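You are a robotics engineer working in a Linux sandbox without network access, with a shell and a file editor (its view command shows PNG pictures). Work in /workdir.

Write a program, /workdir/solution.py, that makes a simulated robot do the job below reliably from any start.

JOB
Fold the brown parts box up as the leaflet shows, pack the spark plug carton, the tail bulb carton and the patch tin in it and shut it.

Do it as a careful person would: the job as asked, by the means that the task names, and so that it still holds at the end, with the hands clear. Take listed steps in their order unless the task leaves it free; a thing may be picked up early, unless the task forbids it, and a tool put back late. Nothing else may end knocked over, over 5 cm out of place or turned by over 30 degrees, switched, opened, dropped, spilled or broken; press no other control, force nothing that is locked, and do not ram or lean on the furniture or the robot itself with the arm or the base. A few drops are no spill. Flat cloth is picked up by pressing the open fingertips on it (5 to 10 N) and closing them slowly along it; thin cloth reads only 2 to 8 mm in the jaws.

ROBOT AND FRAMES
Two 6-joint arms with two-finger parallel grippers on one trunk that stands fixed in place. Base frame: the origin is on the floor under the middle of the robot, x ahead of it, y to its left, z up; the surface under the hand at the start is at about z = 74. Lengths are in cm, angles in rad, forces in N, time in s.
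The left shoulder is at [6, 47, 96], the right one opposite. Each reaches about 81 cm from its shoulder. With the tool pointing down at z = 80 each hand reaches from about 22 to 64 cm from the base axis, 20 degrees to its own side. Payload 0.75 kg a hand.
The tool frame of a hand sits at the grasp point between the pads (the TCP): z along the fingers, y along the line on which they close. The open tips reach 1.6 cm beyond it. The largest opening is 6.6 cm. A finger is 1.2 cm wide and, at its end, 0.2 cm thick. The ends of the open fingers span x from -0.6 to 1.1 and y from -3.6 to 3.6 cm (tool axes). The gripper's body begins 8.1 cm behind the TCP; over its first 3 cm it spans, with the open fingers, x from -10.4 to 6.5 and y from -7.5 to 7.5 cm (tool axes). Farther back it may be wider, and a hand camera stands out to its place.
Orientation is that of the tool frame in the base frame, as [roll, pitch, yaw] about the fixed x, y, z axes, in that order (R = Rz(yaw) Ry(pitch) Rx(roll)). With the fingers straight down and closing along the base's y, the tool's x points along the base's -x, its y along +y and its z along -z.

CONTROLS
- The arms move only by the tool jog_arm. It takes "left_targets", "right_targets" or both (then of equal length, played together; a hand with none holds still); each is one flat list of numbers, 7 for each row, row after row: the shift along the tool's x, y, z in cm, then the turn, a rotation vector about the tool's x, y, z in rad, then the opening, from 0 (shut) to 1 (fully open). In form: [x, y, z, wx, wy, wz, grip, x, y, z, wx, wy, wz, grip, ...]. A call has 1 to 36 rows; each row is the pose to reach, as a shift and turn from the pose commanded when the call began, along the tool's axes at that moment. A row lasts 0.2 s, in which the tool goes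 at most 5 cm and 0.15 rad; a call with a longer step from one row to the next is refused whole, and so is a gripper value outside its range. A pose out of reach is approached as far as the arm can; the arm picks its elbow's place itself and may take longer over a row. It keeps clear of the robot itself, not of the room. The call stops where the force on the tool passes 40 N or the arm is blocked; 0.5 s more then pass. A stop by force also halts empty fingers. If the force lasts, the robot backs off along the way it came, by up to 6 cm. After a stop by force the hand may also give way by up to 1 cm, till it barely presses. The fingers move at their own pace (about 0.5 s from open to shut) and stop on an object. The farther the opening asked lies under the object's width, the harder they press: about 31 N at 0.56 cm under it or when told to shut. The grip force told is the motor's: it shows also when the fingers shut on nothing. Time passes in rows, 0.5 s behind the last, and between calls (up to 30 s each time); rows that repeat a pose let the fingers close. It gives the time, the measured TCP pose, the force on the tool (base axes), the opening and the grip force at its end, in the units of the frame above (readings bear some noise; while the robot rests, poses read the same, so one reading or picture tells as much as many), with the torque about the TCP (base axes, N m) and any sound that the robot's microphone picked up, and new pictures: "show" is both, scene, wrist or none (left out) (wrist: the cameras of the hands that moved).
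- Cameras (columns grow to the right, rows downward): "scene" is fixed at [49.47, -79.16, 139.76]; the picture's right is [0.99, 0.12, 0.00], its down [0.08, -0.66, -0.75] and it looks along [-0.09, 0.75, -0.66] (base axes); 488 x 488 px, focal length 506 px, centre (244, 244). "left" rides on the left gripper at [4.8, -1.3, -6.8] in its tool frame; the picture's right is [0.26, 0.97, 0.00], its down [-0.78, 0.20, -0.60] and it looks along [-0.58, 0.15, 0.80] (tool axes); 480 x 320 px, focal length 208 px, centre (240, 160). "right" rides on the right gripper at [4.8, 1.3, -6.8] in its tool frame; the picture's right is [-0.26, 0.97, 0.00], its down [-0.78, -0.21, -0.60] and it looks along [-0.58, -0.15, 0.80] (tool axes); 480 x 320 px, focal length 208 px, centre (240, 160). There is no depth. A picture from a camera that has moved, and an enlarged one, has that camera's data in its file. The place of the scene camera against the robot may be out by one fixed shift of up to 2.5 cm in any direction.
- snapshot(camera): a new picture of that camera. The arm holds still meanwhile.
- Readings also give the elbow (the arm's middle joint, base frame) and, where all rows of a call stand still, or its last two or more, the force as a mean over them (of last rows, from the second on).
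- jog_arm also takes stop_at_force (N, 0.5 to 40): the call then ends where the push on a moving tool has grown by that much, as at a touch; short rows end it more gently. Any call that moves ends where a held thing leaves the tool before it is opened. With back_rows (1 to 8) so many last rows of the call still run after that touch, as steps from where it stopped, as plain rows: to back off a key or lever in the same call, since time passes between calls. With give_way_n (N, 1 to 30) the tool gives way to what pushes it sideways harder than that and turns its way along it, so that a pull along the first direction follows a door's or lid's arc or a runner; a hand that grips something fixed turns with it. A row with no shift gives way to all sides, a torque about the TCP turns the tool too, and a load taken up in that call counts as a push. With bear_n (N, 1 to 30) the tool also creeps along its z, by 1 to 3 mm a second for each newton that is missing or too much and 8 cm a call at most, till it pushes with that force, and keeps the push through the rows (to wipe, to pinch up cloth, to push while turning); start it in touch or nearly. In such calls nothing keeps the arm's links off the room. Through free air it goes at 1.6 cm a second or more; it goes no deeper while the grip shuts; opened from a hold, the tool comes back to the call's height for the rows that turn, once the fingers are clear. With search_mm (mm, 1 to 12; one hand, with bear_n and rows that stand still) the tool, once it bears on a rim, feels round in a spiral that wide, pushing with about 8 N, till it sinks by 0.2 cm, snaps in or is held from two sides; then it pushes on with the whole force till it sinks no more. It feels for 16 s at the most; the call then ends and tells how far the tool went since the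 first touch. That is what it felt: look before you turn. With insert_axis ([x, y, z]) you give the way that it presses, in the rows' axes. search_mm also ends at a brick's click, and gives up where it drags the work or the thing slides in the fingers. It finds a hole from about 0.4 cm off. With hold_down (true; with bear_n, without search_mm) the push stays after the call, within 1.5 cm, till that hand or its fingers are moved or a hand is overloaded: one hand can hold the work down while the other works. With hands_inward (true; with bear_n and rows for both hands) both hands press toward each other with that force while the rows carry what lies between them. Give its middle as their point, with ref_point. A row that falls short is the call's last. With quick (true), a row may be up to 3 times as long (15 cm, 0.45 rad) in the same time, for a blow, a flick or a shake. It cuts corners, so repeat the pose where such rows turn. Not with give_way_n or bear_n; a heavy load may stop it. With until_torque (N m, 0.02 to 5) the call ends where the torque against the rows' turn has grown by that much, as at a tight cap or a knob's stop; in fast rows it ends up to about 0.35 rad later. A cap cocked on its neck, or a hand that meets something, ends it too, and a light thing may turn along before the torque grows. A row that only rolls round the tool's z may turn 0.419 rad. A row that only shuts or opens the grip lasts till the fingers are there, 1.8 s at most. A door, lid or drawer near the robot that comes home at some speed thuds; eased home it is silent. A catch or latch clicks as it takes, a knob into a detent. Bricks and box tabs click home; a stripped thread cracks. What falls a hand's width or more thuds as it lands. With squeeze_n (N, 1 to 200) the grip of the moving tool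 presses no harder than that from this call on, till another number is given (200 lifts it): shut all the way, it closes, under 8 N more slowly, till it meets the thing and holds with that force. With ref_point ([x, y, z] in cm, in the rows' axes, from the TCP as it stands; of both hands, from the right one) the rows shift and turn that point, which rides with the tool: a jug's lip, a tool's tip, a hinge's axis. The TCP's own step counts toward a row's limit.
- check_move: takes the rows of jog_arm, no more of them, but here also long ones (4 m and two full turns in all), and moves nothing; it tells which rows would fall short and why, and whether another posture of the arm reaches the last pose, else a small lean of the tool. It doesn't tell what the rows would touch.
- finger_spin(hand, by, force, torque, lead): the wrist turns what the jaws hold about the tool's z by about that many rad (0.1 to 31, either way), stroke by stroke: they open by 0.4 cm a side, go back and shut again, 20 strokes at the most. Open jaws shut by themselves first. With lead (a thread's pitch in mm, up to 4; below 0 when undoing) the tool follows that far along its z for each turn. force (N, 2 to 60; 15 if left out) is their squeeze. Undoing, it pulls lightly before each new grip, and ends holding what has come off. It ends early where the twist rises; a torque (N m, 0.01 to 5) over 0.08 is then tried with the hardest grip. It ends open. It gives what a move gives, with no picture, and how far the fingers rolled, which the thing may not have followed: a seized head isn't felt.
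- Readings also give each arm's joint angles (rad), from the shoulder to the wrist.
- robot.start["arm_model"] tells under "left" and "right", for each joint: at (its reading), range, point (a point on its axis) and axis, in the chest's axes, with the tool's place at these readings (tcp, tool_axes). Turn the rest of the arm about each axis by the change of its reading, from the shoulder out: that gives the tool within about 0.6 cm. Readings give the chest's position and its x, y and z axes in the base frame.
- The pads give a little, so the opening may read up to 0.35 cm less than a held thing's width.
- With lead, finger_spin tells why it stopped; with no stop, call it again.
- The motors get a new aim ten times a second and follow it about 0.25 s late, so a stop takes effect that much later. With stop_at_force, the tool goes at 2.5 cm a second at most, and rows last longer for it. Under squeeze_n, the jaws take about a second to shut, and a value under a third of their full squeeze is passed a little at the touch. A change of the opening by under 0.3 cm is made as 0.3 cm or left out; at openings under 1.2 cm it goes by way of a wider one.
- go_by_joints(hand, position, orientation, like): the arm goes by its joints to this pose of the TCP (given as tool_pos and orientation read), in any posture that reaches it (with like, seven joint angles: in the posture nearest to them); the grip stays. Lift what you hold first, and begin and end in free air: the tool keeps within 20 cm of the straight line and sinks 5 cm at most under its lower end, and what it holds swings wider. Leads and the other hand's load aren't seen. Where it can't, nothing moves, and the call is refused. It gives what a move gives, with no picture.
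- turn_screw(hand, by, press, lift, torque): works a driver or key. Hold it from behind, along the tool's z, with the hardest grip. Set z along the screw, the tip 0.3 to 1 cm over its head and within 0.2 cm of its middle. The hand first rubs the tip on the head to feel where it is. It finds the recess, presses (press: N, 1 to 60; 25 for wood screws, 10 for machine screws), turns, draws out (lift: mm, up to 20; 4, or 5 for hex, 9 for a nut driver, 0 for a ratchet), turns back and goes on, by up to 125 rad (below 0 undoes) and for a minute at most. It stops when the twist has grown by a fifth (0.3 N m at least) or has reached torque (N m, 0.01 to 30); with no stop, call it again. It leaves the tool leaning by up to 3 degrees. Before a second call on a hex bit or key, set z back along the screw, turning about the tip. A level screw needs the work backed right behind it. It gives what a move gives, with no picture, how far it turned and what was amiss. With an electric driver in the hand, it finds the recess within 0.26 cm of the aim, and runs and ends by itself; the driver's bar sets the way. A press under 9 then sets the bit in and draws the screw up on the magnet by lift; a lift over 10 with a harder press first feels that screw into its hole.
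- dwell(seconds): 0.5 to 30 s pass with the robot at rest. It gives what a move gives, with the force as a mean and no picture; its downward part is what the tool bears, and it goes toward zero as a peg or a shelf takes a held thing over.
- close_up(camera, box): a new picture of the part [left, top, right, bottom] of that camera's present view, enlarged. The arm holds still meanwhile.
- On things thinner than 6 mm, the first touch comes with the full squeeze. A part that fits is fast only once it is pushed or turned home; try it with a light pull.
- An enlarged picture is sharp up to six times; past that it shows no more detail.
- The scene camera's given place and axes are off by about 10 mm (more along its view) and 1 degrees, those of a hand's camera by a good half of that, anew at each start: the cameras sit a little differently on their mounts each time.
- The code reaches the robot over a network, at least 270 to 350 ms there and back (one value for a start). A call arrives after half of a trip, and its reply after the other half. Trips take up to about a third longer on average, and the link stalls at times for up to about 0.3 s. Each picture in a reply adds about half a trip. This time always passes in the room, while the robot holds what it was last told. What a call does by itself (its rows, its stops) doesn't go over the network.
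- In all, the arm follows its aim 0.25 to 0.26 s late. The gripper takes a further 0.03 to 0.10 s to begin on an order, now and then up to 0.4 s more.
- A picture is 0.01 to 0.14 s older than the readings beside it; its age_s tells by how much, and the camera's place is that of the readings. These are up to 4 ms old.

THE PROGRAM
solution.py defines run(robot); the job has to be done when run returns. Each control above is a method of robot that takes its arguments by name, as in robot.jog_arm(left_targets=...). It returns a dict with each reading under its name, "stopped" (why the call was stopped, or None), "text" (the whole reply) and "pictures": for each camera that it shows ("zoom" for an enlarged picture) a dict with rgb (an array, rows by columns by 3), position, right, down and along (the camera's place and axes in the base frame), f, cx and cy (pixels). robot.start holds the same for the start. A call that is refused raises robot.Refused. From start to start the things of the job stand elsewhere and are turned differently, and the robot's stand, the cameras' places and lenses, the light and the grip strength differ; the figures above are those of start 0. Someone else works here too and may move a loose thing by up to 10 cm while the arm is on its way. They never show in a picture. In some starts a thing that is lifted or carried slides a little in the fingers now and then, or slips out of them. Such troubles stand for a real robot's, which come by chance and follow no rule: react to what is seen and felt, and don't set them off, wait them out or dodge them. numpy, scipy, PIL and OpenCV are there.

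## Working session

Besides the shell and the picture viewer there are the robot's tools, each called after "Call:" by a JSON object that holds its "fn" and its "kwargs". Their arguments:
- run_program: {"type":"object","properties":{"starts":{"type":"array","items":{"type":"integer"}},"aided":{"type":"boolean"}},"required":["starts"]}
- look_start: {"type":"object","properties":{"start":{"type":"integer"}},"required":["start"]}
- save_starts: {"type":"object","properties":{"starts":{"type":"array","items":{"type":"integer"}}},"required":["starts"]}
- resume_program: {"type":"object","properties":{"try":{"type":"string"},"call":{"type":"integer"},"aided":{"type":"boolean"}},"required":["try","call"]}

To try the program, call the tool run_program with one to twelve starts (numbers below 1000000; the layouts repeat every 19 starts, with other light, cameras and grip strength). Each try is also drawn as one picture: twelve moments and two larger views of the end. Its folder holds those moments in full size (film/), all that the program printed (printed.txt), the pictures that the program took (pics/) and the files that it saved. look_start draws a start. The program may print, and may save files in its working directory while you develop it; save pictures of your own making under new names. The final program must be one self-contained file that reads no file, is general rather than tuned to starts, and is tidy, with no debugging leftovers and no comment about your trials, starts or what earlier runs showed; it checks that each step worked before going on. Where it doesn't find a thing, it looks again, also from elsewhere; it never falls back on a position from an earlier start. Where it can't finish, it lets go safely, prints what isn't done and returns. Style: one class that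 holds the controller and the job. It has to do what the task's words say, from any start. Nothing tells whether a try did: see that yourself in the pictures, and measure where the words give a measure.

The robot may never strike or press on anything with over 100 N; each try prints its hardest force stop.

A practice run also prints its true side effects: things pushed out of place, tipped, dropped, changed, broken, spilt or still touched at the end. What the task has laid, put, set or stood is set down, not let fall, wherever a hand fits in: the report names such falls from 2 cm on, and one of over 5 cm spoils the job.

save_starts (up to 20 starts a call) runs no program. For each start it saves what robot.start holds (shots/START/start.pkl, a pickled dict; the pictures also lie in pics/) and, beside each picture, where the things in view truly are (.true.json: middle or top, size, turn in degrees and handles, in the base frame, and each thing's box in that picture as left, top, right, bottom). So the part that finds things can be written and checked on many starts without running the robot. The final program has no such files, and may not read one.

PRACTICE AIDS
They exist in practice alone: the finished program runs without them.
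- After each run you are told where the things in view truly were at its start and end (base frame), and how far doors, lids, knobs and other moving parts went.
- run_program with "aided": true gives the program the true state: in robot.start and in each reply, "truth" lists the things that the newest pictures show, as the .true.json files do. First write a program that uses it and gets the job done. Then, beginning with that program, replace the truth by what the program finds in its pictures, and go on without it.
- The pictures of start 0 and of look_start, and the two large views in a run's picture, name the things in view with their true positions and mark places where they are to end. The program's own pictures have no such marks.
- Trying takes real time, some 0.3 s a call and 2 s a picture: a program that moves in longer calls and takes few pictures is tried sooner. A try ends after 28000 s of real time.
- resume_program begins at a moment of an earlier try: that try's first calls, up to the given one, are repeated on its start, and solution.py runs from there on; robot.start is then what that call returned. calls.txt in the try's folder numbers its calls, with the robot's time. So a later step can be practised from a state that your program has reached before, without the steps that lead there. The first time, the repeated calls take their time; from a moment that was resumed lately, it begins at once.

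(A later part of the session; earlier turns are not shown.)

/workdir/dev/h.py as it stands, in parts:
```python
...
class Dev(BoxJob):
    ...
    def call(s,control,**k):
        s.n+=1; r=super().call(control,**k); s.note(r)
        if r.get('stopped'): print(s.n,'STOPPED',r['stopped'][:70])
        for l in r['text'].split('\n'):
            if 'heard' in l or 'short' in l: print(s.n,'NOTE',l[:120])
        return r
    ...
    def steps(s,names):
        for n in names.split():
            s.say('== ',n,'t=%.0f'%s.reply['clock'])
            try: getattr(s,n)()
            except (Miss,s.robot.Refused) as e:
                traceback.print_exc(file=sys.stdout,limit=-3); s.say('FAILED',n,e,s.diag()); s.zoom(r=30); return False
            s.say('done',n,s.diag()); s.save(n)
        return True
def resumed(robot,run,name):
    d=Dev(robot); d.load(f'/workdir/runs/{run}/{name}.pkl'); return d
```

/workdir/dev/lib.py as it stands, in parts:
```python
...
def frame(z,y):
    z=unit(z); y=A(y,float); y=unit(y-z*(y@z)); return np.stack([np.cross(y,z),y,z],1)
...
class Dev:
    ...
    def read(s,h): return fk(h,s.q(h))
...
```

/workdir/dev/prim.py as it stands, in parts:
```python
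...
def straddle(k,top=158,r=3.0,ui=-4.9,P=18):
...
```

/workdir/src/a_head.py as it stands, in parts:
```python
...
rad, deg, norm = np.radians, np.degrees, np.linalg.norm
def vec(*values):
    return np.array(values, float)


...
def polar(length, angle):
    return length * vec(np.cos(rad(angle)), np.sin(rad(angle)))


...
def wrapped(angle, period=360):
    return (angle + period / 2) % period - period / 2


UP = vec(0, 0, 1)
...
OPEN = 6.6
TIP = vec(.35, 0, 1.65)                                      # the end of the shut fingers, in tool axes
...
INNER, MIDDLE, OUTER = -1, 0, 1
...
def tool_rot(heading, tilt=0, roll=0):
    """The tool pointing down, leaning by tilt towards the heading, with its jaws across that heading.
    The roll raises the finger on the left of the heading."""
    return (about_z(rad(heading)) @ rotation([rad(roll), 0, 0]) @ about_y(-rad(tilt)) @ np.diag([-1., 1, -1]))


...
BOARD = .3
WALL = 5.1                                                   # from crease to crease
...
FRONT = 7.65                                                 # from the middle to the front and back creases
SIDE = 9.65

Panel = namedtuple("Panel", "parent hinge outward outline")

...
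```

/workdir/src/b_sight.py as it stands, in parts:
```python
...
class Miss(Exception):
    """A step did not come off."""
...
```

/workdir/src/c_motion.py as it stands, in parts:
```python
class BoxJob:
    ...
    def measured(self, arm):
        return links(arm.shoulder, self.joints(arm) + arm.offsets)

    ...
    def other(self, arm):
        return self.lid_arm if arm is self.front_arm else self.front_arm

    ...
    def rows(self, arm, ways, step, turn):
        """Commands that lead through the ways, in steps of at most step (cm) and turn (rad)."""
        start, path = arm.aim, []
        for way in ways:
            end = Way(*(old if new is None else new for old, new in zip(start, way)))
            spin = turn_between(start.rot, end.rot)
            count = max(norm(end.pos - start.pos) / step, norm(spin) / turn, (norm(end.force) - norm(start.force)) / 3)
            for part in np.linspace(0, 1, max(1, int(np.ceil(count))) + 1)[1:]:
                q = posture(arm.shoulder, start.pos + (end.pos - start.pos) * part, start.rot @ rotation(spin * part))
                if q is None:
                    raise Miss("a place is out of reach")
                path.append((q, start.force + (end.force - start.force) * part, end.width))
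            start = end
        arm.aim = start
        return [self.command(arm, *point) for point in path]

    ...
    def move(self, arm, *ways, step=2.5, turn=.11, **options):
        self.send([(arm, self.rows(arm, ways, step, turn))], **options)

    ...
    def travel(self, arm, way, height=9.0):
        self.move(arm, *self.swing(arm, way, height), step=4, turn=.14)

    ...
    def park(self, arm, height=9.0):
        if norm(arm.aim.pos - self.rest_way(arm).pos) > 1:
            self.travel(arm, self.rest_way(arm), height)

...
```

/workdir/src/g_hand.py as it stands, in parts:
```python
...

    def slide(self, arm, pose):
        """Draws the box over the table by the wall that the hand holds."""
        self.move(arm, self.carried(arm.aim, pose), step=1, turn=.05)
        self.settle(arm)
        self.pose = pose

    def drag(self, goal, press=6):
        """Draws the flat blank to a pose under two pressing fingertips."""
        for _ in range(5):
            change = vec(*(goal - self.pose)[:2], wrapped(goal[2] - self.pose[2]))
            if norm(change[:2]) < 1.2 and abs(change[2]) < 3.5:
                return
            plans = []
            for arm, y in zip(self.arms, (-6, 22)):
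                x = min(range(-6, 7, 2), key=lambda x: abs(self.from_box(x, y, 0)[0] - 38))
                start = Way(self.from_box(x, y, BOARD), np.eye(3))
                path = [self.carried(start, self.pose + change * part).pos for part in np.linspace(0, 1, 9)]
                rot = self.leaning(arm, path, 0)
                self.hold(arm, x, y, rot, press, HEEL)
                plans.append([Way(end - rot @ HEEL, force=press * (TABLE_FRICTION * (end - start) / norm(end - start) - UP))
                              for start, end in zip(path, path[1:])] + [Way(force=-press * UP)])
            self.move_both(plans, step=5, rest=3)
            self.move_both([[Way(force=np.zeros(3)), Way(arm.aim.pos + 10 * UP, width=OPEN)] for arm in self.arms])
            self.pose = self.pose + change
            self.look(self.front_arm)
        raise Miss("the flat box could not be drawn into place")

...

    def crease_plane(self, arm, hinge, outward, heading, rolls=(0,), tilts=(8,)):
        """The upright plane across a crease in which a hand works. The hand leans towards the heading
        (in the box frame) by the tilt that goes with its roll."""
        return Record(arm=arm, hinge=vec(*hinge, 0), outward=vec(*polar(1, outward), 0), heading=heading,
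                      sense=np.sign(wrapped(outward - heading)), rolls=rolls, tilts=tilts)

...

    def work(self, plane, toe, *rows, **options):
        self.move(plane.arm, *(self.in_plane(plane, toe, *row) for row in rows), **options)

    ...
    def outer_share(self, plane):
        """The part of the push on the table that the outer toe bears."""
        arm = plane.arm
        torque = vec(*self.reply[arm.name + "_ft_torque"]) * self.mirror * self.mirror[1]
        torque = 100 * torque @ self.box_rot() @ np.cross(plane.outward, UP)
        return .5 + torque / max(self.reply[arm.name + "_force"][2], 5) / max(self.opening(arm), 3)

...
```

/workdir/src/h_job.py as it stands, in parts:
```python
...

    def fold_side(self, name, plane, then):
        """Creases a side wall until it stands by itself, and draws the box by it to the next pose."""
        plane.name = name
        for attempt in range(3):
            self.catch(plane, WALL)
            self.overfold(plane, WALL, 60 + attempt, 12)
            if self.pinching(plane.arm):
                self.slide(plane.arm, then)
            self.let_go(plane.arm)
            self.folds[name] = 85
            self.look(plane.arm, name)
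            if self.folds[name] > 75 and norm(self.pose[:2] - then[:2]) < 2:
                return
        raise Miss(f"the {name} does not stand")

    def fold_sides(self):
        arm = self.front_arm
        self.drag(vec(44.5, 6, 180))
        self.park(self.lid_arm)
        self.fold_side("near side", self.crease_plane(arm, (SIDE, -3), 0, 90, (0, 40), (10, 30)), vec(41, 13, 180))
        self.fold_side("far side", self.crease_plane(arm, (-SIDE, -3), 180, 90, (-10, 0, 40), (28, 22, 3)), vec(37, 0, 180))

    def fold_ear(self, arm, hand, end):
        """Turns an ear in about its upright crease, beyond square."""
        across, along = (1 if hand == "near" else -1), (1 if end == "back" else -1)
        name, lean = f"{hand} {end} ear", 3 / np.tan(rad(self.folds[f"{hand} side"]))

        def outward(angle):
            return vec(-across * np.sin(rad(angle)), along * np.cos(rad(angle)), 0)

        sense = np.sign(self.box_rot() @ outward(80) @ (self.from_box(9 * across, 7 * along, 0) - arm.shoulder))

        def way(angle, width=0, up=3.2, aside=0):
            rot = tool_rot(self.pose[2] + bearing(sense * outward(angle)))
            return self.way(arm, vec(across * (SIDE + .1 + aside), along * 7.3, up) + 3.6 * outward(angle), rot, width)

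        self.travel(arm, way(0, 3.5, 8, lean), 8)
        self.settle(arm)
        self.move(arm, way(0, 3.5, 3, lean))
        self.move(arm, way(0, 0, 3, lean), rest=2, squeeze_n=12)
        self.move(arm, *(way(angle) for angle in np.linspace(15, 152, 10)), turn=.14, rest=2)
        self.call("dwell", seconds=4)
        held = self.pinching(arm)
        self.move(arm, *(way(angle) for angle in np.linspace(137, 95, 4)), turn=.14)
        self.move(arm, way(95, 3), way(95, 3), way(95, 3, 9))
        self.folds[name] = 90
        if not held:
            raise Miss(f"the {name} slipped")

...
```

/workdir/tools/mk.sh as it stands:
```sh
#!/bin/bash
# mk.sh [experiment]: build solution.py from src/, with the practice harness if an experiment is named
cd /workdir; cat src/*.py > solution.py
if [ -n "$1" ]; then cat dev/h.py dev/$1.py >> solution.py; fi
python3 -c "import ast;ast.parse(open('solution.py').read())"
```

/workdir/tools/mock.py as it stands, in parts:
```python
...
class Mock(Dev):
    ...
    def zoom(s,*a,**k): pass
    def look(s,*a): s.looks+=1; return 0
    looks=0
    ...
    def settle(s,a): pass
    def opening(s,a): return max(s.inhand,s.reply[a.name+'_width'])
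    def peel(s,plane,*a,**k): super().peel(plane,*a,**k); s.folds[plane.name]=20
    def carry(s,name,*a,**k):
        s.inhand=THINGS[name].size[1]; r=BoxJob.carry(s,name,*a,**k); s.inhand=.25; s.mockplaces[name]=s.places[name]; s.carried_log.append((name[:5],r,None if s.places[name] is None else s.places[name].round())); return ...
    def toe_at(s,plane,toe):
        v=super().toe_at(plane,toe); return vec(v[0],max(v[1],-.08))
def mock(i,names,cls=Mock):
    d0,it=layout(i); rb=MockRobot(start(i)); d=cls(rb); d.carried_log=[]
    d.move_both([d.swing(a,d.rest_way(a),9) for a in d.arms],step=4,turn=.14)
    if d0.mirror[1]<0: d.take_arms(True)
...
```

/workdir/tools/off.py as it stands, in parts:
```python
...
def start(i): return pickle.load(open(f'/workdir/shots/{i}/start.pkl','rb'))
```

```bash
cd /workdir; python3 - <<'E'
s=open('src/g_hand.py').read()
i=s.index('    def slide(self'); j=s.index('    def drag(self')
s=s[:i]+s[j:]
s=s.replace('"""Draws the flat blank to a pose under two pressing fingertips."""','"""Draws the box, with its lid laid out flat, to a pose under two pressing fingertips."""')
s=s.replace('zip(self.arms, (-6, 22))','zip(self.arms, (-1, 22))').replace('range(-6, 7, 2), key','range(-4, 5, 2), key')
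s=s.replace('raise Miss("the flat box could not be drawn into place")','raise Miss("the box could not be drawn into place")')
i=s.index('    def crease_plane('); j=s.index('    def work(')
s=s[:i]+'''    def crease_plane(self, arm, name, hinge, outward, heading, tilt=8, length=0):
        """The upright plane across a panel's crease in which a hand works, leaning by the tilt towards the heading.
        The hinge and both directions are given in the box frame."""
        return Record(arm=arm, name=name, hinge=vec(*hinge, 0), outward=vec(*polar(1, outward), 0), heading=heading,
                      sense=np.sign(wrapped(outward - heading)), tilt=tilt, length=length)

    def in_plane(self, plane, toe, out, up, roll, span, press=0, width=None):
        """The way that puts a toe (INNER, OUTER or their MIDDLE) out from the crease and up from the table.
        The roll raises the outer finger; the toes lie a span apart, which is also asked of the jaws unless a width is."""
        return self.way(plane.arm, plane.hinge + plane.outward * out + UP * up,
                        tool_rot(self.pose[2] + plane.heading, plane.tilt, roll * plane.sense),
                        span if width is None else width, (0, 0, -press),
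                        vec(.85 if plane.tilt > 0 else -.15, toe * plane.sense * span / 2, TIP[2]))

'''+s[j:]
i=s.index('    def peel(')
s=s[:i]+'''    def straddle(self, plane, press):
        """Presses the inner toe on the board inside a crease and brings the outer finger against the panel's edge."""
        edge = polar(plane.length, self.folds[plane.name])
        middle, roll = max(edge[0] + .4 + edge[1] / 8, OPEN + .2 - plane.length) - OPEN / 2, -deg(BOARD / OPEN)
        self.work(plane, MIDDLE, (middle, edge[1] + 1.2, roll, OPEN))
        self.settle(plane.arm)
        self.work(plane, MIDDLE, (middle, 1, roll, OPEN), step=1.5, rest=0)
        self.work(plane, MIDDLE, (middle, .15, roll, OPEN), (middle, .15, roll, OPEN, press), step=.5, rest=2)
        if edge[1] < .6:
            for _ in range(5):
                share = self.outer_share(plane)
                if .15 < share < .6:
                    break
                roll += -.8 if share <= .15 else .5
                self.work(plane, MIDDLE, (middle, .15, roll, OPEN, press), rest=2)
            plane.hinge[2] += self.toe_at(plane, OUTER)[1] + .08
            self.work(plane, MIDDLE, (middle + .1, .15, roll, OPEN - .7, press), rest=3, squeeze_n=15)
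        else:
            self.work(plane, INNER, (middle - OPEN / 2, BOARD, 0, OPEN - .9, press), rest=3, squeeze_n=12)
        return edge[1]

    def bend(self, plane, goal, top=38, squeeze=12, press=20):
        """Bends a panel towards the goal and returns the angle that it should have reached. The hand rolls about its
        inner toe while the outer finger takes the edge along; a panel that stands steeply enough is then pushed on
        by closing the jaws."""
        high = self.straddle(plane, press)
        out, length = self.toe_at(plane, INNER)[0], plane.length

        def row(roll, angle, bite):
            slant = rad(angle - roll)
            span = (min(OPEN, length * np.cos(slant) + .15 - out * np.cos(rad(roll))) if angle - roll < 90
                    else (.15 - out * np.sin(rad(angle))) / np.sin(slant))
            return out + .1, BOARD, roll, span, press * (1 - roll / 240), span - bite

        path = [(roll, roll + deg(np.arcsin(min(.9, (high - out * np.sin(rad(roll))) / length))), .8)
                for roll in np.linspace(0, top, 13)]
        if path[-1][1] > top + 55 and goal > top + 80:
            most = top + deg(np.arccos((.35 + out * np.cos(rad(top))) / length))
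            path += [(top, angle, .1) for angle in np.linspace(top + 80, min(goal, most), 6)]
        path = [point for point in path if point[1] <= goal]
        self.work(plane, INNER, *(row(*point) for point in path), turn=.06, rest=2, squeeze_n=squeeze)
        self.call("dwell", seconds=4)
        roll, span = path[-1][0], self.opening(plane.arm)
        self.work(plane, INNER, (out, BOARD, roll - 4, span, 4, span - .3), (out, .4, roll - 10, min(OPEN, span + .7)),
                  (out, .5, roll - 12, min(OPEN, span + 2)), (out, .6, roll - 14, OPEN), (out, 8, 0, OPEN))
        return path[-1][1]

    def survey_crease(self, plane):
        """Hovers over a panel and finds the angle at which it stands."""
        for _ in range(3):
            self.move(plane.arm, self.in_plane(plane, MIDDLE, 2, 8, 0, OPEN))
            if self.look(plane.arm, plane.name) < 2:
                break
        return self.folds[plane.name]

    def crease(self, plane, wanted, **options):
        """Bends a panel again and again, until it stands at the wanted angle by itself."""
        self.travel(plane.arm, self.in_plane(plane, MIDDLE, 2, 8, 0, OPEN))
        goal, reached = (wanted + 4) / SET, 0
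        for _ in range(10):
            angle = self.survey_crease(plane)
            if angle > wanted - 4:
                return
            if reached > goal - 3:
                goal = min(goal + min(wanted - angle, 8) / SET, 168)
            reached = self.bend(plane, goal, **options)
        raise Miss(f"the {plane.name} does not stay up")

    def pinching(self, arm):
        return .12 < self.opening(arm) < .6
'''
open('src/g_hand.py','w').write(s)
s=open('src/h_job.py').read()
i=s.index('    def fold_side('); j=s.index('    def fold_ear(')
s=s[:i]+'''    def fold_sides(self):
        for name, sign, pose, tilt in (("near side", 1, vec(44.5, 7, 180), 14), ("far side", -1, vec(38.5, 11, 180), 5)):
            self.drag(pose)
            self.park(self.lid_arm)
            self.crease(self.crease_plane(self.front_arm, name, (SIDE * sign, -3), 90 - 90 * sign, 90, tilt, WALL), 87)
        self.drag(vec(37, 0, 180))

'''+s[j:]
open('src/h_job.py','w').write(s)
s=open('src/a_head.py').read()
s=s.replace("SIDE = 9.65\n","SIDE = 9.65\nSET = .62                                                    # the part of a bend that a crease keeps\n")
open('src/a_head.py','w').write(s)
s=open('tools/mock.py').read()
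s=s.replace("    def peel(s,plane,*a,**k): super().peel(plane,*a,**k); s.folds[plane.name]=20\n","    def bend(s,plane,*a,**k): r=super().bend(plane,*a,**k); s.folds[plane.name]=.62*r-4; s.carried_log.append((plane.name,round(r))); return r\n")
open('tools/mock.py','w').write(s)
E
cat tools/lay.py | head -30; grep -n "saved" runs/073_start0/printed.txt; head -30 runs/073_start0/printed.txt; tools/mk.sh x2; python3 tools/mock.py '[0,11]' 'fold_sides fold_ears' -c
```

```text
exec(open('/workdir/tools/off.py').read())
import json
def layout(i):
    T=[]
    for f in glob.glob(f'/workdir/shots/{i}/pics/*.true.json'):
        tr=json.load(open(f)); T+=tr if isinstance(tr,list) else tr['things']
    d=Dev(Fake(start(i))); d.note({'truth':T})
    if abs(wrapped(d.true_pose()[2]))<90: d.take_arms(True)
    d.pose=d.true_pose(); m=d.mirror[1]
    return d,{n:vec(d.truth[n]['centre'][0],d.truth[n]['centre'][1]*m,d.truth[n]['yaw']*m) for n in THINGS if n in d.truth}
if __name__=='__main__':
  for i in range(19):
    d,it=layout(i); s=f'{i:2d} {"M" if d.mirror[1]<0 else " "} {d.pose.round()}'
    for n,p in it.items():
        sh=vec(6,47*np.sign(p[1])); s+=f' | {n[:5]} ({p[0]:.0f},{p[1]:.0f}) r{norm(p[:2]-sh):.0f} a{wrapped(p[2]-bearing(p[:2]-sh),180):.0f}'
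    print(s)
  print([ (k,v) for k,v in d.truth['patch tin'].items()])
3:saved find_blank at call 3
6:saved calibrate at call 36
18:saved clear_table at call 69
  0 ==  find_blank t=0
  3 done find_blank  box(41.0,0.4,140)t0
saved find_blank at call 3
  3 ==  calibrate t=4
 36 done calibrate  box(41.0,0.4,140)t0
saved calibrate at call 36
 36 ==  clear_table t=84
 37   spot patch tin None (array([ 48.2, -41.4, -18.9]), array([-0.29, -0.29]), -1)
 37   spot tail bulb carton None (array([ 51. ,  29.8, -25.6]), array([0.05, 0.27]), -2)
 37   spot spark plug carton None (array([35. , 30.2, 29.5]), array([ 0.07, -0.16]), 6)
 42   spot spark plug carton left None
 43   spot spark plug carton None (array([27.3, 34. , 29. ]), array([ 0.11, -0.13]), 8)
 48   spot spark plug carton left (array([27.2, 33.7, 22. ]), array([ 0.02, -0.4 ]), 1)
 56 carry spark plug carton True [ 44.  47. 180.] true [44.2, 47.6, 75.2] 179.0 0
 60   spot tail bulb carton left (array([ 51.1,  28.9, 155.9]), array([ 0.21, -0.61]), 0)
 69 carry tail bulb carton True [ 54.  47. 180.] true [54.0, 47.7, 75.3] 0.0 0
 69 done clear_table  box(41.0,0.4,140)t0
saved clear_table at call 69
 69 ==  fold_sides t=146
 85 look () moved 1.1 pose [ 44.2   4.9 168.9] err [-0.06 -0.28 -0.13] share 0.98 
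 96 look () moved 0.2 pose [ 44.7   5.9 175.9] err [-0.13 -0.34 -0.07] share 0.98 
110 look () moved 0.9 pose [ 44.5   6.9 177.8] err [-0.11 -0.26 -0.18] share 1.00 
114 look ('near side',) moved 0.1 pose [ 44.6   7.  177.8] err [-0.   -0.2  -0.17] share 0.98 
115     [ 2.2   1.37 -2.6   6.6 ] in [-1.13  1.59] out [5.45 1.24] w 6.59 sh 0.6 F [0 1 1]  box(44.6,7.2,178)t0
118     [ 2.2   0.15 -2.6   6.6 ] in [-0.98  0.33] out [5.6  0.08] w 6.58 sh 0.7 F [-5  4 24]  box(44.6,7.3,178)t0
119     [ 2.2   0.15 -2.1   6.6 ] in [-0.97  0.31] out [5.62 0.07] w 6.59 sh -0.0 F [-1 -1 20]  box(44.6,7.3,178)t0
120     [ 2.2   0.15 -2.9   6.6 ] in [-0.99  0.32] out [5.6  0.07] w 6.59 sh 0.6 F [-3  1 22]  box(44.6,7.3,178)t0
121     [ 2.3   0.15 -2.9   5.9 ] in [-0.52  0.16] out [ 5.36 -0.09] w 5.89 sh 0.6 F [-5  6 17]  box(44.3,7.4,178)t0
122     [-0.42  0.3  32.    5.8 ] in [-0.04  0.34] out [4.42 3.05] w 5.22 sh 0.3 F [ 6 -7 24] ns=36 box(44.2,7.4,178)t0
123     [-0.52  0.5   0.    6.6 ] in [-0.53  0.61] out [6.05 0.61] w 6.58 sh 0.8 F [-2  3 -2] ns=14 box(45.0,7.0,178)t0
Traceback (most recent call last):
  File "<string>", line 1132, in steps
  File "<string>", line 1033, in fold_sides
  File "<string>", line 1023, in crease
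x.Miss: the near side does not stay up
0 t=231 calls 91 looks 11 0 [] [('near side', 26), ('near side', 42), ('near side', 52), ('near side', 59), ('near side', 64), ('near side', 69), ('near side', 72), ('near side', 75), ('near side', 77), ('near side', 79)]
Traceback (most recent call last):
  File "<string>", line 1132, in steps
  File "<string>", line 1033, in fold_sides
  File "<string>", line 1023, in crease
x.Miss: the near side does not stay up
11 t=205 calls 82 looks 10 0 [] [('near side', 27), ('near side', 42), ('near side', 52), ('near side', 59), ('near side', 65), ('near side', 69), ('near side', 72), ('near side', 75), ('near side', 77), ('near side', 80)]
```

```bash
cd /workdir; python3 - <<'E'
s=open('tools/mock.py').read()
s=s.replace("        v=super().toe_at(plane,toe); return vec(v[0],max(v[1],-.08))\n","        v=super().toe_at(plane,toe); return vec(v[0],max(v[1],-.08))\n    def measured(s,a): return Record(**{**vars(super().measured(a)),**(dict(pos=a.aim.pos,rot=a.aim.rot) if hasattr(a,'aim') and s.use_aim else {})})\n    use_aim=False\n")
s=s.replace("def look(s,*a): s.looks+=1; return 0","def look(s,*a): s.looks+=1; s.use_aim=True; return 0")
open('tools/mock.py','w').write(s)
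E
python3 tools/mock.py '[0,11]' 'fold_sides fold_ears' -c
cat > dev/x3.py <<'E'
def run(robot):
    d=resumed(robot,'073_start11','clear_table'); d.steps('fold_sides fold_ears')
E
tools/mk.sh x3
```

```text
0 t=321 calls 116 looks 16 0 [] [('near side', 42), ('near side', 70), ('near side', 141), ('far side', 42), ('far side', 70), ('far side', 141)]
11 t=295 calls 107 looks 15 0 [] [('near side', 42), ('near side', 70), ('near side', 141), ('far side', 42), ('far side', 70), ('far side', 141)]
```

Call:
{"fn": "resume_program", "kwargs": {"try": "073_start11", "call": 51, "aided": true}}

```text
start 11: the program ran to its end; ended at 272 s after 71 calls; force stops 0; side effects: kit box is still touched; picture: runs/074_start11/film.png
truly, at the start (base frame, cm): brown parts box middle [44.5, 6.3, 74.1], turned 180.0 degrees; spark plug carton middle [37.9, 43.3, 75.2], turned -113.0 degrees; brown parts box inside top [44.5, 6.1, 74.3], turned 180.0 degrees; tail bulb carton middle [64.9, 19.1, 75.3], turned 61.0 degrees; patch tin middle [54.6, -40.4, 75.0], turned -101.0 degrees; brown parts box right lid wing middle [33.2, -13.9, 74.1], turned to 0.0 degrees (shut 90.0, open 0.0); brown parts box right back ear middle [32.2, -3.8, 74.1], turned to 0.0 degrees (shut 90.0, open 0.0); brown parts box lid middle [44.3, -13.6, 74.1], turned to 0.0 degrees (shut 90.0, open 0.0); brown parts box right front ear middle [32.3, 16.6, 74.1], turned to -0.0 degrees (shut 90.0, open 0.0); brown parts box back wall middle [44.4, -3.9, 74.1], turned to -0.0 degrees (shut 90.0, open 0.0); brown parts box inner wall middle [44.6, 22.3, 74.1], turned to -0.0 degrees (shut 90.0, open 0.0); brown parts box lid flap middle [44.3, -22.9, 74.1], turned to 0.0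 degrees (shut 90.0, open 0.0); brown parts box wall top middle [44.6, 19.4, 74.1], turned to -0.0 degrees (shut 90.0, open 0.0); brown parts box front wall middle [44.5, 16.5, 74.1], turned to -0.0 degrees (shut 90.0, open 0.0); brown parts box right side middle [32.3, 6.4, 74.1], turned to 0.0 degrees (shut 90.0, open 0.0); brown parts box left lid wing middle [55.5, -14.0, 74.1], turned to 0.0 degrees (shut 90.0, open 0.0)
truly, at the end (base frame, cm): brown parts box middle [49.0, 5.9, 74.1], turned 180.0 degrees; spark plug carton middle [37.9, 43.3, 75.2], turned -113.0 degrees; brown parts box inside top [49.0, 5.7, 74.3], turned 180.0 degrees; tail bulb carton middle [50.3, 47.4, 75.3], turned 3.0 degrees; patch tin middle [54.6, -40.4, 75.0], turned -101.0 degrees; brown parts box right side middle [38.8, 6.0, 76.7], turned to 77.1 degrees (shut 90.0, open 0.0); brown parts box right front ear middle [38.8, 16.2, 76.6], turned to -1.1 degrees (shut 90.0, open 0.0); brown parts box front wall middle [49.1, 16.1, 74.2], turned to 0.0 degrees (shut 90.0, open 0.0); brown parts box wall top middle [49.1, 19.0, 74.2], turned to -0.0 degrees (shut 90.0, open 0.0); brown parts box right back ear middle [38.7, -4.2, 76.6], turned to -1.1 degrees (shut 90.0, open 0.0); brown parts box inner wall middle [49.1, 21.9, 74.2], turned to 0.0 degrees (shut 90.0, open 0.0); brown parts box back wall middle [49.0, -4.3, 74.2], turned to 0.0 degrees (shut 90.0, open 0.0); brown parts box left side middle [61.2, 5.9, 74.2], turned to 0.0 degrees (shut 90.0, open 0.0); brown parts box left front ear middle [61.3, 16.1, 74.2], turned to 0.0 degrees (shut 90.0, open 0.0); brown parts box right lid wing middle [37.8, -14.3, 74.2], turned to 0.0 degrees (shut 90.0, open 0.0); brown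 parts box left back ear middle [61.2, -4.3, 74.2], turned to 0.1 degrees (shut 90.0, open 0.0)
truly, parts that move: brown parts box right lid wing turns from 90 (shut) to 0 (open) degrees: 0 at the start, 0 to 0 on the way, 0 at the end; brown parts box right back ear turns from 90 (shut) to 0 (open) degrees: 0 at the start, -1.2 to 0 on the way, -1.1 at the end; brown parts box lid turns from 90 (shut) to 0 (open) degrees: 0 at the start, -0.1 to 0 on the way, -0 at the end; brown parts box right front ear turns from 90 (shut) to 0 (open) degrees: -0 at the start, -1.3 to -0 on the way, -1.1 at the end; brown parts box back wall turns from 90 (shut) to 0 (open) degrees: -0 at the start, -0 to 0.1 on the way, 0 at the end; brown parts box inner wall turns from 90 (shut) to 0 (open) degrees: -0 at the start, -0 to -0 on the way, 0 at the end; brown parts box lid flap turns from 90 (shut) to 0 (open) degrees: 0 at the start, 0 to 0 on the way, 0 at the end; brown parts box wall top turns from 90 (shut) to 0 (open) degrees: -0 at the start, -0 to -0 on the way, -0 at the end
81)t0
 97     [ 1.75  0.15 -2.6   6.6 ] in [-1.54  0.21] out [ 5.05 -0.09] w 6.6 sh 0.1 F [-4  4 20] ns=32 box(46.9,6.7,181)t0
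 98     [-1.55  0.3   0.    5.7 ] in [-1.39  0.2 ] out [4.36 0.24] w 5.75 sh -0.1 F [-2  2 19] ns=32 box(46.8,6.8,181)t0
 99     [-1.29  0.3  38.    4.88] in [-0.96  0.27] out [2.11 2.64] w 3.88 sh 0.4 F [ 5 -4 21] ns=86 box(46.8,6.8,181)t0
101     [-1.39  8.    0.    6.6 ] in [-1.45  8.18] out [5.15 8.15] w 6.6 sh 0.7 F [-3  3 -1] ns=46 box(47.7,6.4,181)t0
104 look ('near side',) moved 0.8 pose [ 47.1   6.2 180.2] err [-0.61 -0.2  -0.81] share 1.00 ns=47/46
105     [ 1.04  4.93 -2.6   6.6 ] in [-2.11  5.11] out [4.48 4.82] w 6.6 sh 0.8 F [ 2 -2  1] ns=46 box(47.7,6.4,181)t0
108     [ 1.04  1.   -2.6   6.6 ] in [-2.42  1.22] out [4.17 0.89] w 6.6 sh 0.7 F [0 0 2] ns=46 box(47.7,6.4,181)t0
109     [ 1.04  0.15 -2.6   6.6 ] in [-2.21  0.24] out [ 4.39 -0.06] w 6.6 sh 0.0 F [-3  3 21] ns=46 box(47.7,6.4,181)t0
110     [-2.26  0.3   0.    5.7 ] in [-2.09  0.3 ] out [3.69 0.33] w 5.78 sh -0.1 F [-2  0 19] ns=46 box(47.6,6.4,180)t0
111     [-1.99  0.3  38.    1.46] in [-1.97  0.36] out [-0.98  1.13] w 1.26 sh 0.9 F [ 8 -8 25] ns=134 box(47.7,6.4,181)t0
113     [-2.09  8.    0.    6.6 ] in [-2.12  8.04] out [4.44 8.06] w 6.56 sh 0.7 F [-3  3 -1] ns=77 box(49.1,5.9,180)t0
116 look ('near side',) moved 1.5 pose [ 48.5   5.7 179.3] err [-0.58 -0.2  -0.7 ] share 1.00 ns=77/77
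117     [-1.16  6.18 -2.6   6.6 ] in [-4.51  6.22] out [2.04 5.92] w 6.56 sh 0.8 F [ 2 -2  1] ns=77 box(49.1,5.9,180)t0
119     [-1.16  1.   -2.6   6.6 ] in [-4.51  1.35] out [2.05 1.01] w 6.56 sh 0.7 F [0 0 1] ns=77 box(49.1,5.9,180)t0
120     [-1.16  0.15 -2.6   6.6 ] in [-4.35  0.19] out [ 2.24 -0.1 ] w 6.6 sh 0.1 F [-2  2 23] ns=77 box(49.1,5.9,180)t0
121     [-4.46  0.3   0.    5.7 ] in [-4.2   0.19] out [1.51 0.28] w 5.71 sh -0.1 F [ 0  0 20] ns=77 box(49.0,5.9,180)t0
Traceback (most recent call last):
  File "solution.py", line 942, in work
    self.move(plane.arm, *(self.in_plane(plane, toe, *row) for row in rows), **options)
    ~~~~~~~~~^^^^^^^^^^^^^^^^^^^^^^^^^^^^^^^^^^^^^^^^^^^^^^^^^^^^^^^^^^^^^^^^^^^^^^^^^^
  File "solution.py", line 527, in move
    self.send([(arm, self.rows(arm, ways, step, turn))], **options)
                     ~~~~~~~~~^^^^^^^^^^^^^^^^^^^^^^^
  File "solution.py", line 489, in rows
    raise Miss("a place is out of reach")
<run_path>.Miss: a place is out of reach
121 FAILED fold_sides a place is out of reach ns=77 box(49.0,5.9,180)t0
```

```bash
cd /workdir; head -36 runs/074_start11/printed.txt
```

```text
 51 ==  fold_sides t=120
 63 look () moved 0.3 pose [ 44.6   6.7 179.8] err [-0.6  -0.51 -0.2 ] share 1.00 
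 68 look ('near side',) moved 0.3 pose [ 44.6   6.9 179.8] err [-0.59 -0.25 -0.15] share 0.99 
 69     [ 2.21  1.25 -2.6   6.6 ] in [-1.25  1.35] out [5.3  1.07] w 6.56 sh 0.6 F [0 0 2]  box(45.2,7.2,180)t0
 71     [ 2.21  1.   -2.6   6.6 ] in [-1.    1.14] out [5.56 0.84] w 6.56 sh 0.6 F [ 1 -1  1]  box(45.2,7.2,180)t0
 72     [ 2.21  0.15 -2.6   6.6 ] in [-0.99  0.3 ] out [ 5.6  -0.01] w 6.6 sh 0.1 F [-3  4 22]  box(45.2,7.1,180)t0
 73     [ 2.21  0.15 -3.4   6.6 ] in [-0.89  0.29] out [ 5.66 -0.02] w 6.56 sh 0.8 F [-4  4 22]  box(45.2,7.1,180)t0
 74     [ 2.21  0.15 -2.9   6.6 ] in [-0.93  0.36] out [5.62 0.05] w 6.56 sh 0.1 F [ 0  1 19]  box(45.2,7.1,180)t0
 75     [ 2.21  0.15 -3.7   6.6 ] in [-0.91  0.35] out [5.61 0.02] w 6.53 sh 1.0 F [-3  4 23]  box(45.2,7.2,180)t0
 76     [ 2.21  0.15 -3.2   6.6 ] in [-0.92  0.35] out [5.6  0.04] w 6.53 sh 0.4 F [ 1  0 20]  box(45.2,7.2,180)t0
 77     [ 2.31  0.15 -3.2   5.9 ] in [-0.67  0.23] out [ 5.3  -0.08] w 5.98 sh -0.1 F [-2  2 18]  box(45.0,7.3,180)t0
 78     [-0.57  0.3  38.    5.76] in [-0.42  0.33] out [3.8  3.54] w 5.3 sh 0.3 F [ 6 -7 24] ns=45 box(44.9,7.3,180)t0
 80     [-0.67  8.    0.    6.6 ] in [-0.61  7.88] out [5.95 7.89] w 6.56 sh 0.7 F [-3  3 -1] ns=20 box(45.8,7.0,181)t0
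 83 look ('near side',) moved 0.7 pose [ 45.3   6.8 180.6] err [-0.53 -0.16 -0.35] share 1.00 ns=20/20
 84     [ 2.11  2.96 -2.6   6.6 ] in [-1.05  3.15] out [5.5  2.85] w 6.56 sh 0.7 F [-1  0  2] ns=20 box(45.8,7.0,181)t0
 85     [ 2.11  1.   -2.6   6.6 ] in [-1.13  1.22] out [5.42 0.89] w 6.56 sh 0.5 F [0 0 1] ns=20 box(45.8,7.0,181)t0
 86     [ 2.11  0.15 -2.6   6.6 ] in [-0.99  0.2 ] out [ 5.6 -0.1] w 6.6 sh 0.1 F [-3  3 21] ns=20 box(45.8,7.0,181)t0
 87     [-1.19  0.3   0.    5.7 ] in [-0.97  0.26] out [4.74 0.29] w 5.71 sh -0.1 F [-2  0 19] ns=20 box(45.7,7.1,181)t0
 88     [-0.87  0.3  38.    5.44] in [-0.59  0.36] out [3.27 3.31] w 4.86 sh 0.4 F [ 8 -9 23] ns=62 box(45.8,7.1,181)t0
 90     [-0.97  8.    0.    6.6 ] in [-0.85  8.04] out [5.71 8.04] w 6.56 sh 0.7 F [-2  3 -1] ns=32 box(46.9,6.7,181)t0
 93 look ('near side',) moved 1.1 pose [ 46.3   6.6 180.5] err [-0.56 -0.15 -0.51] share 0.99 ns=32/32
 94     [ 1.75  3.92 -2.6   6.6 ] in [-1.39  3.89] out [5.16 3.62] w 6.56 sh 0.6 F [ 1 -2  0] ns=32 box(46.9,6.7,181)t0
 96     [ 1.75  1.   -2.6   6.6 ] in [-1.68  1.31] out [4.87 0.97] w 6.56 sh 0.7 F [-1  1  2] ns=32 box(46.9,6.7,181)t0
 97     [ 1.75  0.15 -2.6   6.6 ] in [-1.54  0.21] out [ 5.05 -0.09] w 6.6 sh 0.1 F [-4  4 20] ns=32 box(46.9,6.7,181)t0
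 98     [-1.55  0.3   0.    5.7 ] in [-1.39  0.2 ] out [4.36 0.24] w 5.75 sh -0.1 F [-2  2 19] ns=32 box(46.8,6.8,181)t0
 99     [-1.29  0.3  38.    4.88] in [-0.96  0.27] out [2.11 2.64] w 3.88 sh 0.4 F [ 5 -4 21] ns=86 box(46.8,6.8,181)t0
101     [-1.39  8.    0.    6.6 ] in [-1.45  8.18] out [5.15 8.15] w 6.6 sh 0.7 F [-3  3 -1] ns=46 box(47.7,6.4,181)t0
104 look ('near side',) moved 0.8 pose [ 47.1   6.2 180.2] err [-0.61 -0.2  -0.81] share 1.00 ns=47/46
105     [ 1.04  4.93 -2.6   6.6 ] in [-2.11  5.11] out [4.48 4.82] w 6.6 sh 0.8 F [ 2 -2  1] ns=46 box(47.7,6.4,181)t0
108     [ 1.04  1.   -2.6   6.6 ] in [-2.42  1.22] out [4.17 0.89] w 6.6 sh 0.7 F [0 0 2] ns=46 box(47.7,6.4,181)t0
109     [ 1.04  0.15 -2.6   6.6 ] in [-2.21  0.24] out [ 4.39 -0.06] w 6.6 sh 0.0 F [-3  3 21] ns=46 box(47.7,6.4,181)t0
110     [-2.26  0.3   0.    5.7 ] in [-2.09  0.3 ] out [3.69 0.33] w 5.78 sh -0.1 F [-2  0 19] ns=46 box(47.6,6.4,180)t0
111     [-1.99  0.3  38.    1.46] in [-1.97  0.36] out [-0.98  1.13] w 1.26 sh 0.9 F [ 8 -8 25] ns=134 box(47.7,6.4,181)t0
113     [-2.09  8.    0.    6.6 ] in [-2.12  8.04] out [4.44 8.06] w 6.56 sh 0.7 F [-3  3 -1] ns=77 box(49.1,5.9,180)t0
116 look ('near side',) moved 1.5 pose [ 48.5   5.7 179.3] err [-0.58 -0.2  -0.7 ] share 1.00 ns=77/77
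117     [-1.16  6.18 -2.6   6.6 ] in [-4.51  6.22] out [2.04 5.92] w 6.56 sh 0.8 F [ 2 -2  1] ns=77 box(49.1,5.9,180)t0
```

```bash
cd /workdir; python3 - <<'E'
s=open('src/g_hand.py').read()
old=s[s.index("        roll, span = path[-1][0], self.opening(plane.arm)"):s.index("        return path[-1][1]")]
s=s.replace(old,'''        self.work(plane, INNER, *(row(roll, angle, -.5) for roll, angle, _ in path[::-1]), (out, BOARD, 0, OPEN, press),
                  (out, BOARD, 0, OPEN), (out, 1, 0, OPEN), (out, 8, 0, OPEN))
''')
s=s.replace('''            span = (min(OPEN, length * np.cos(slant) + .15 - out * np.cos(rad(roll))) if angle - roll < 90
                    else (.15 - out * np.sin(rad(angle))) / np.sin(slant))
            return out + .1, BOARD, roll, span, press * (1 - roll / 240), span - bite
''','''            span = (length * np.cos(slant) + .15 - out * np.cos(rad(roll)) if angle - roll < 90
                    else (.15 - out * np.sin(rad(angle))) / np.sin(slant))
            return out, BOARD, roll, min(OPEN, span - min(bite, 0)), press * (1 - roll / 240), span - bite
''')
s=s.replace('''        self.work(plane, MIDDLE, (middle, 1, roll, OPEN), step=1.5, rest=0)
        self.work(plane, MIDDLE, (middle, .15, roll, OPEN), (middle, .15, roll, OPEN, press), step=.5, rest=2)
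''','''        self.work(plane, MIDDLE, *((middle, up, roll, OPEN) for up in (1, .5, .15)), (middle, .15, roll, OPEN, press),
                  step=1.2, rest=2)
''')
old=s[s.index("    def survey_crease("):s.index("    def pinching(")]
s=s.replace(old,'''    def crease(self, plane, station, wanted, **options):
        """Bends a panel again and again, with the box at a station, until it stands at the wanted angle by itself."""
        goal, reached = (wanted + 4) / SET, 0
        for _ in range(12):
            self.drag(station)
            self.park(self.other(plane.arm))
            self.travel(plane.arm, self.in_plane(plane, MIDDLE, 2, 8, 0, OPEN), 7.5)
            if self.look(plane.arm, plane.name) > 2:
                continue
            lack = wanted - self.folds[plane.name]
            if lack < 4:
                return
            if reached > goal - 3:
                goal = min(goal + min(lack, 8) / SET, 168)
            reached = self.bend(plane, goal, **options)
        raise Miss(f"the {plane.name} does not stay up")

''')
s=s.replace("if norm(change[:2]) < 1.2 and abs(change[2]) < 3.5:\n                return","if norm(change[:2]) < 1.5 and abs(change[2]) < 4:\n                return")
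open('src/g_hand.py','w').write(s)
s=open('src/c_motion.py').read()
s=s.replace("(norm(end.force) - norm(start.force)) / 3)","norm(end.force - start.force) / 4)")
open('src/c_motion.py','w').write(s)
s=open('src/h_job.py').read()
s=s.replace('''vec(44.5, 7, 180), 14)''','''vec(45, 7, 180), 15)''').replace('''            self.drag(pose)
            self.park(self.lid_arm)
            self.crease(self.crease_plane(self.front_arm, name, (SIDE * sign, -3), 90 - 90 * sign, 90, tilt, WALL), 87)
''','''            self.crease(self.crease_plane(self.front_arm, name, (SIDE * sign, -3), 90 - 90 * sign, 90, tilt, WALL), pose, 87)
''')
open('src/h_job.py','w').write(s)
E
tools/mk.sh x3;  python3 tools/mock.py '[0,11]' 'fold_sides fold_ears' -c
```

```text
0 t=336 calls 108 looks 16 0 [] [('near side', 42), ('near side', 70), ('near side', 141), ('far side', 42), ('far side', 70), ('far side', 141)]
11 t=309 calls 99 looks 15 0 [] [('near side', 42), ('near side', 70), ('near side', 141), ('far side', 42), ('far side', 70), ('far side', 141)]
```

Call:
{"fn": "resume_program", "kwargs": {"try": "073_start11", "call": 51, "aided": true}}

```text
start 11: the program ran to its end; ended at 621 s after 195 calls; force stops 0; side effects: none; picture: runs/075_start11/film.png
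truly, at the start (base frame, cm): brown parts box middle [44.5, 6.3, 74.1], turned 180.0 degrees; spark plug carton middle [37.9, 43.3, 75.2], turned -113.0 degrees; brown parts box inside top [44.5, 6.1, 74.3], turned 180.0 degrees; tail bulb carton middle [64.9, 19.1, 75.3], turned 61.0 degrees; patch tin middle [54.6, -40.4, 75.0], turned -101.0 degrees; brown parts box right lid wing middle [33.2, -13.9, 74.1], turned to 0.0 degrees (shut 90.0, open 0.0); brown parts box right back ear middle [32.2, -3.8, 74.1], turned to 0.0 degrees (shut 90.0, open 0.0); brown parts box lid middle [44.3, -13.6, 74.1], turned to 0.0 degrees (shut 90.0, open 0.0); brown parts box right front ear middle [32.3, 16.6, 74.1], turned to -0.0 degrees (shut 90.0, open 0.0); brown parts box back wall middle [44.4, -3.9, 74.1], turned to -0.0 degrees (shut 90.0, open 0.0); brown parts box inner wall middle [44.6, 22.3, 74.1], turned to -0.0 degrees (shut 90.0, open 0.0); brown parts box lid flap middle [44.3, -22.9, 74.1], turned to 0.0 degrees (shut 90.0, open 0.0); brown parts box wall top middle [44.6, 19.4, 74.1], turned to -0.0 degrees (shut 90.0, open 0.0); brown parts box front wall middle [44.5, 16.5, 74.1], turned to -0.0 degrees (shut 90.0, open 0.0); brown parts box right side middle [32.3, 6.4, 74.1], turned to 0.0 degrees (shut 90.0, open 0.0); brown parts box left lid wing middle [55.5, -14.0, 74.1], turned to 0.0 degrees (shut 90.0, open 0.0)
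truly, at the end (base frame, cm): brown parts box middle [37.9, 1.6, 74.2], turned -180.0 degrees; spark plug carton middle [37.9, 43.3, 75.2], turned -113.0 degrees; brown parts box inside top [37.9, 1.4, 74.3], turned -180.0 degrees; tail bulb carton middle [50.3, 47.4, 75.3], turned 3.0 degrees; patch tin middle [54.6, -40.4, 75.0], turned -101.0 degrees; brown parts box wall top middle [37.9, 14.7, 74.2], turned to 0.4 degrees (shut 90.0, open 0.0); brown parts box inner wall middle [37.9, 17.6, 74.2], turned to 0.4 degrees (shut 90.0, open 0.0); brown parts box front wall middle [37.9, 11.8, 74.2], turned to -1.0 degrees (shut 90.0, open 0.0); brown parts box left front ear middle [44.9, 9.1, 77.0], turned to 86.5 degrees (shut 90.0, open 0.0); brown parts box right front ear middle [30.8, 9.0, 77.1], turned to 87.7 degrees (shut 90.0, open 0.0); brown parts box left side middle [47.8, 1.6, 76.8], turned to 84.4 degrees (shut 90.0, open 0.0); brown parts box right side middle [27.9, 1.6, 76.7], turned to 82.3 degrees (shut 90.0, open 0.0); brown parts box left back ear middle [45.0, -5.9, 77.0], turned to 85.7 degrees (shut 90.0, open 0.0); brown parts box right back ear middle [30.8, -5.8, 77.1], turned to 88.2 degrees (shut 90.0, open 0.0); brown parts box back wall middle [37.9, -8.6, 74.2], turned to 0.0 degrees (shut 90.0, open 0.0); brown parts box lid flap middle [38.0, -27.6, 74.2], turned to 0.1 degrees (shut 90.0, open 0.0)
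truly, parts that move: brown parts box right lid wing turns from 90 (shut) to 0 (open) degrees: 0 at the start, 0 to 0.1 on the way, 0.1 at the end; brown parts box right back ear turns from 90 (shut) to 0 (open) degrees: 0 at the start, -8 to 151.3 on the way, 88.2 at the end; brown parts box lid turns from 90 (shut) to 0 (open) degrees: 0 at the start, -0.1 to 1.7 on the way, 0.2 at the end; brown parts box right front ear turns from 90 (shut) to 0 (open) degrees: -0 at the start, -8 to 150.3 on the way, 87.7 at the end; brown parts box back wall turns from 90 (shut) to 0 (open) degrees: -0 at the start, -1.7 to 0.6 on the way, 0 at the end; brown parts box inner wall turns from 90 (shut) to 0 (open) degrees: -0 at the start, -0 to 1 on the way, 0.4 at the end; brown parts box lid flap turns from 90 (shut) to 0 (open) degrees: 0 at the start, 0 to 0.1 on the way, 0.1 at the end; brown parts box wall top turns from 90 (shut) to 0 (open) degrees: -0 at the start, -0 to 0.7 on the way, 0.4 at the end
r [-0.62 -0.35 -0.18] share 0.98 ns=82/81 fs=40/40
164     [ 1.43  4.46 -2.6   6.6 ] in [-1.68  4.71] out [4.92 4.42] w 6.6 sh 0.2 F [0 1 1] ns=81 fs=40 box(38.6,11.0,182)t0
166     [ 1.43  0.15 -2.6   6.6 ] in [-1.83  0.24] out [ 4.73 -0.04] w 6.56 sh 0.9 F [-1  1 24] ns=81 fs=40 box(38.6,11.0,182)t0
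167     [-1.87  0.3   0.    5.7 ] in [-1.71  0.26] out [3.93 0.28] w 5.64 sh -0.0 F [-1  0 23] ns=81 fs=40 box(38.6,11.0,182)t0
168     [-1.71  0.3  38.    1.29] in [-1.72  0.29] out [-0.72  1.06] w 1.26 sh 0.8 F [ 0 -3 21] ns=81 fs=134 box(38.6,11.0,182)t0
170     [-1.71  8.    0.    6.6 ] in [-1.66  8.12] out [4.9 8.1] w 6.56 sh 0.6 F [ 0  1 -1] ns=81 fs=78 box(38.5,11.0,182)t0
173 look ('far side',) moved 0.1 pose [ 37.9  10.6 181.9] err [-0.59 -0.36 -0.15] share 0.99 ns=82/81 fs=79/78
174     [-1.3   6.21 -2.6   6.6 ] in [-4.57  6.49] out [1.98 6.18] w 6.56 sh 0.3 F [-3  3 -1] ns=81 fs=78 box(38.5,11.0,182)t0
175     [-1.3   0.15 -2.6   6.6 ] in [-4.66  0.25] out [ 1.86 -0.04] w 6.53 sh 1.0 F [ 2 -2 24] ns=81 fs=78 box(38.5,11.0,182)t0
176     [-4.6  0.3  0.   5.7] in [-4.42  0.26] out [1.26 0.28] w 5.68 sh -0.1 F [-3  2 20] ns=81 fs=78 box(38.5,11.0,182)t0
177     [-4.42  0.3  38.    2.72] in [-4.22  0.35] out [-2.12  1.96] w 2.65 sh 1.3 F [-1  0 16] ns=81 fs=140 ffe=-11 fbe=-11 box(38.6,11.0,182)t0
179     [-4.42  8.    0.    6.6 ] in [-4.46  8.01] out [2.14 7.98] w 6.6 sh 0.6 F [-1  1 -2] ns=81 fs=84 ffe=-4 fbe=-4 box(38.3,11.0,182)t0
182 look ('far side',) moved 0.2 pose [ 37.7  10.7 182. ] err [-0.59 -0.35  0.03] share 0.96 ns=82/81 fs=84/84
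194 look () moved 1.3 pose [ 37.5   1.2 179.8] err [-0.56 -0.49 -0.23] share 0.97 ns=82/81 fs=85/84
194 done fold_sides ns=81 fs=84 ffe=-4 fbe=-4 box(38.1,1.7,180)t0
saved fold_sides at call 194
194 ==  fold_ears t=483
199 look () moved 0.1 pose [ 37.5   1.2 179.9] err [-0.63 -0.53 -0.05] share 0.94 ns=82/81 fs=84/84
209 look () moved 0.1 pose [ 37.4   1.3 180.2] err [-0.62 -0.43  0.15] share 0.87 ns=84/82 nfe=90/88 fs=84/84
224 look () moved 0.1 pose [ 37.5   1.3 180. ] err [-0.63 -0.36 -0.01] share 0.90 ns=83/82 nfe=90/88 fs=84/84 ffe=87/86
233 look () moved 0.1 pose [ 37.4   1.4 180.2] err [-0.59 -0.32  0.24] share 0.90 ns=84/82 nfe=90/88 nbe=90/88 fs=84/84 ffe=87/86
246 look () moved 0.1 pose [ 37.3   1.3 179.7] err [-0.58 -0.32 -0.31] share 0.93 ns=83/82 nfe=90/88 nbe=90/88 fs=85/84 ffe=87/86 fbe=90/86
246 done fold_ears ns=82 nfe=88 nbe=88 fs=84 ffe=86 fbe=86 box(37.9,1.6,180)t0
saved fold_ears at call 246
```

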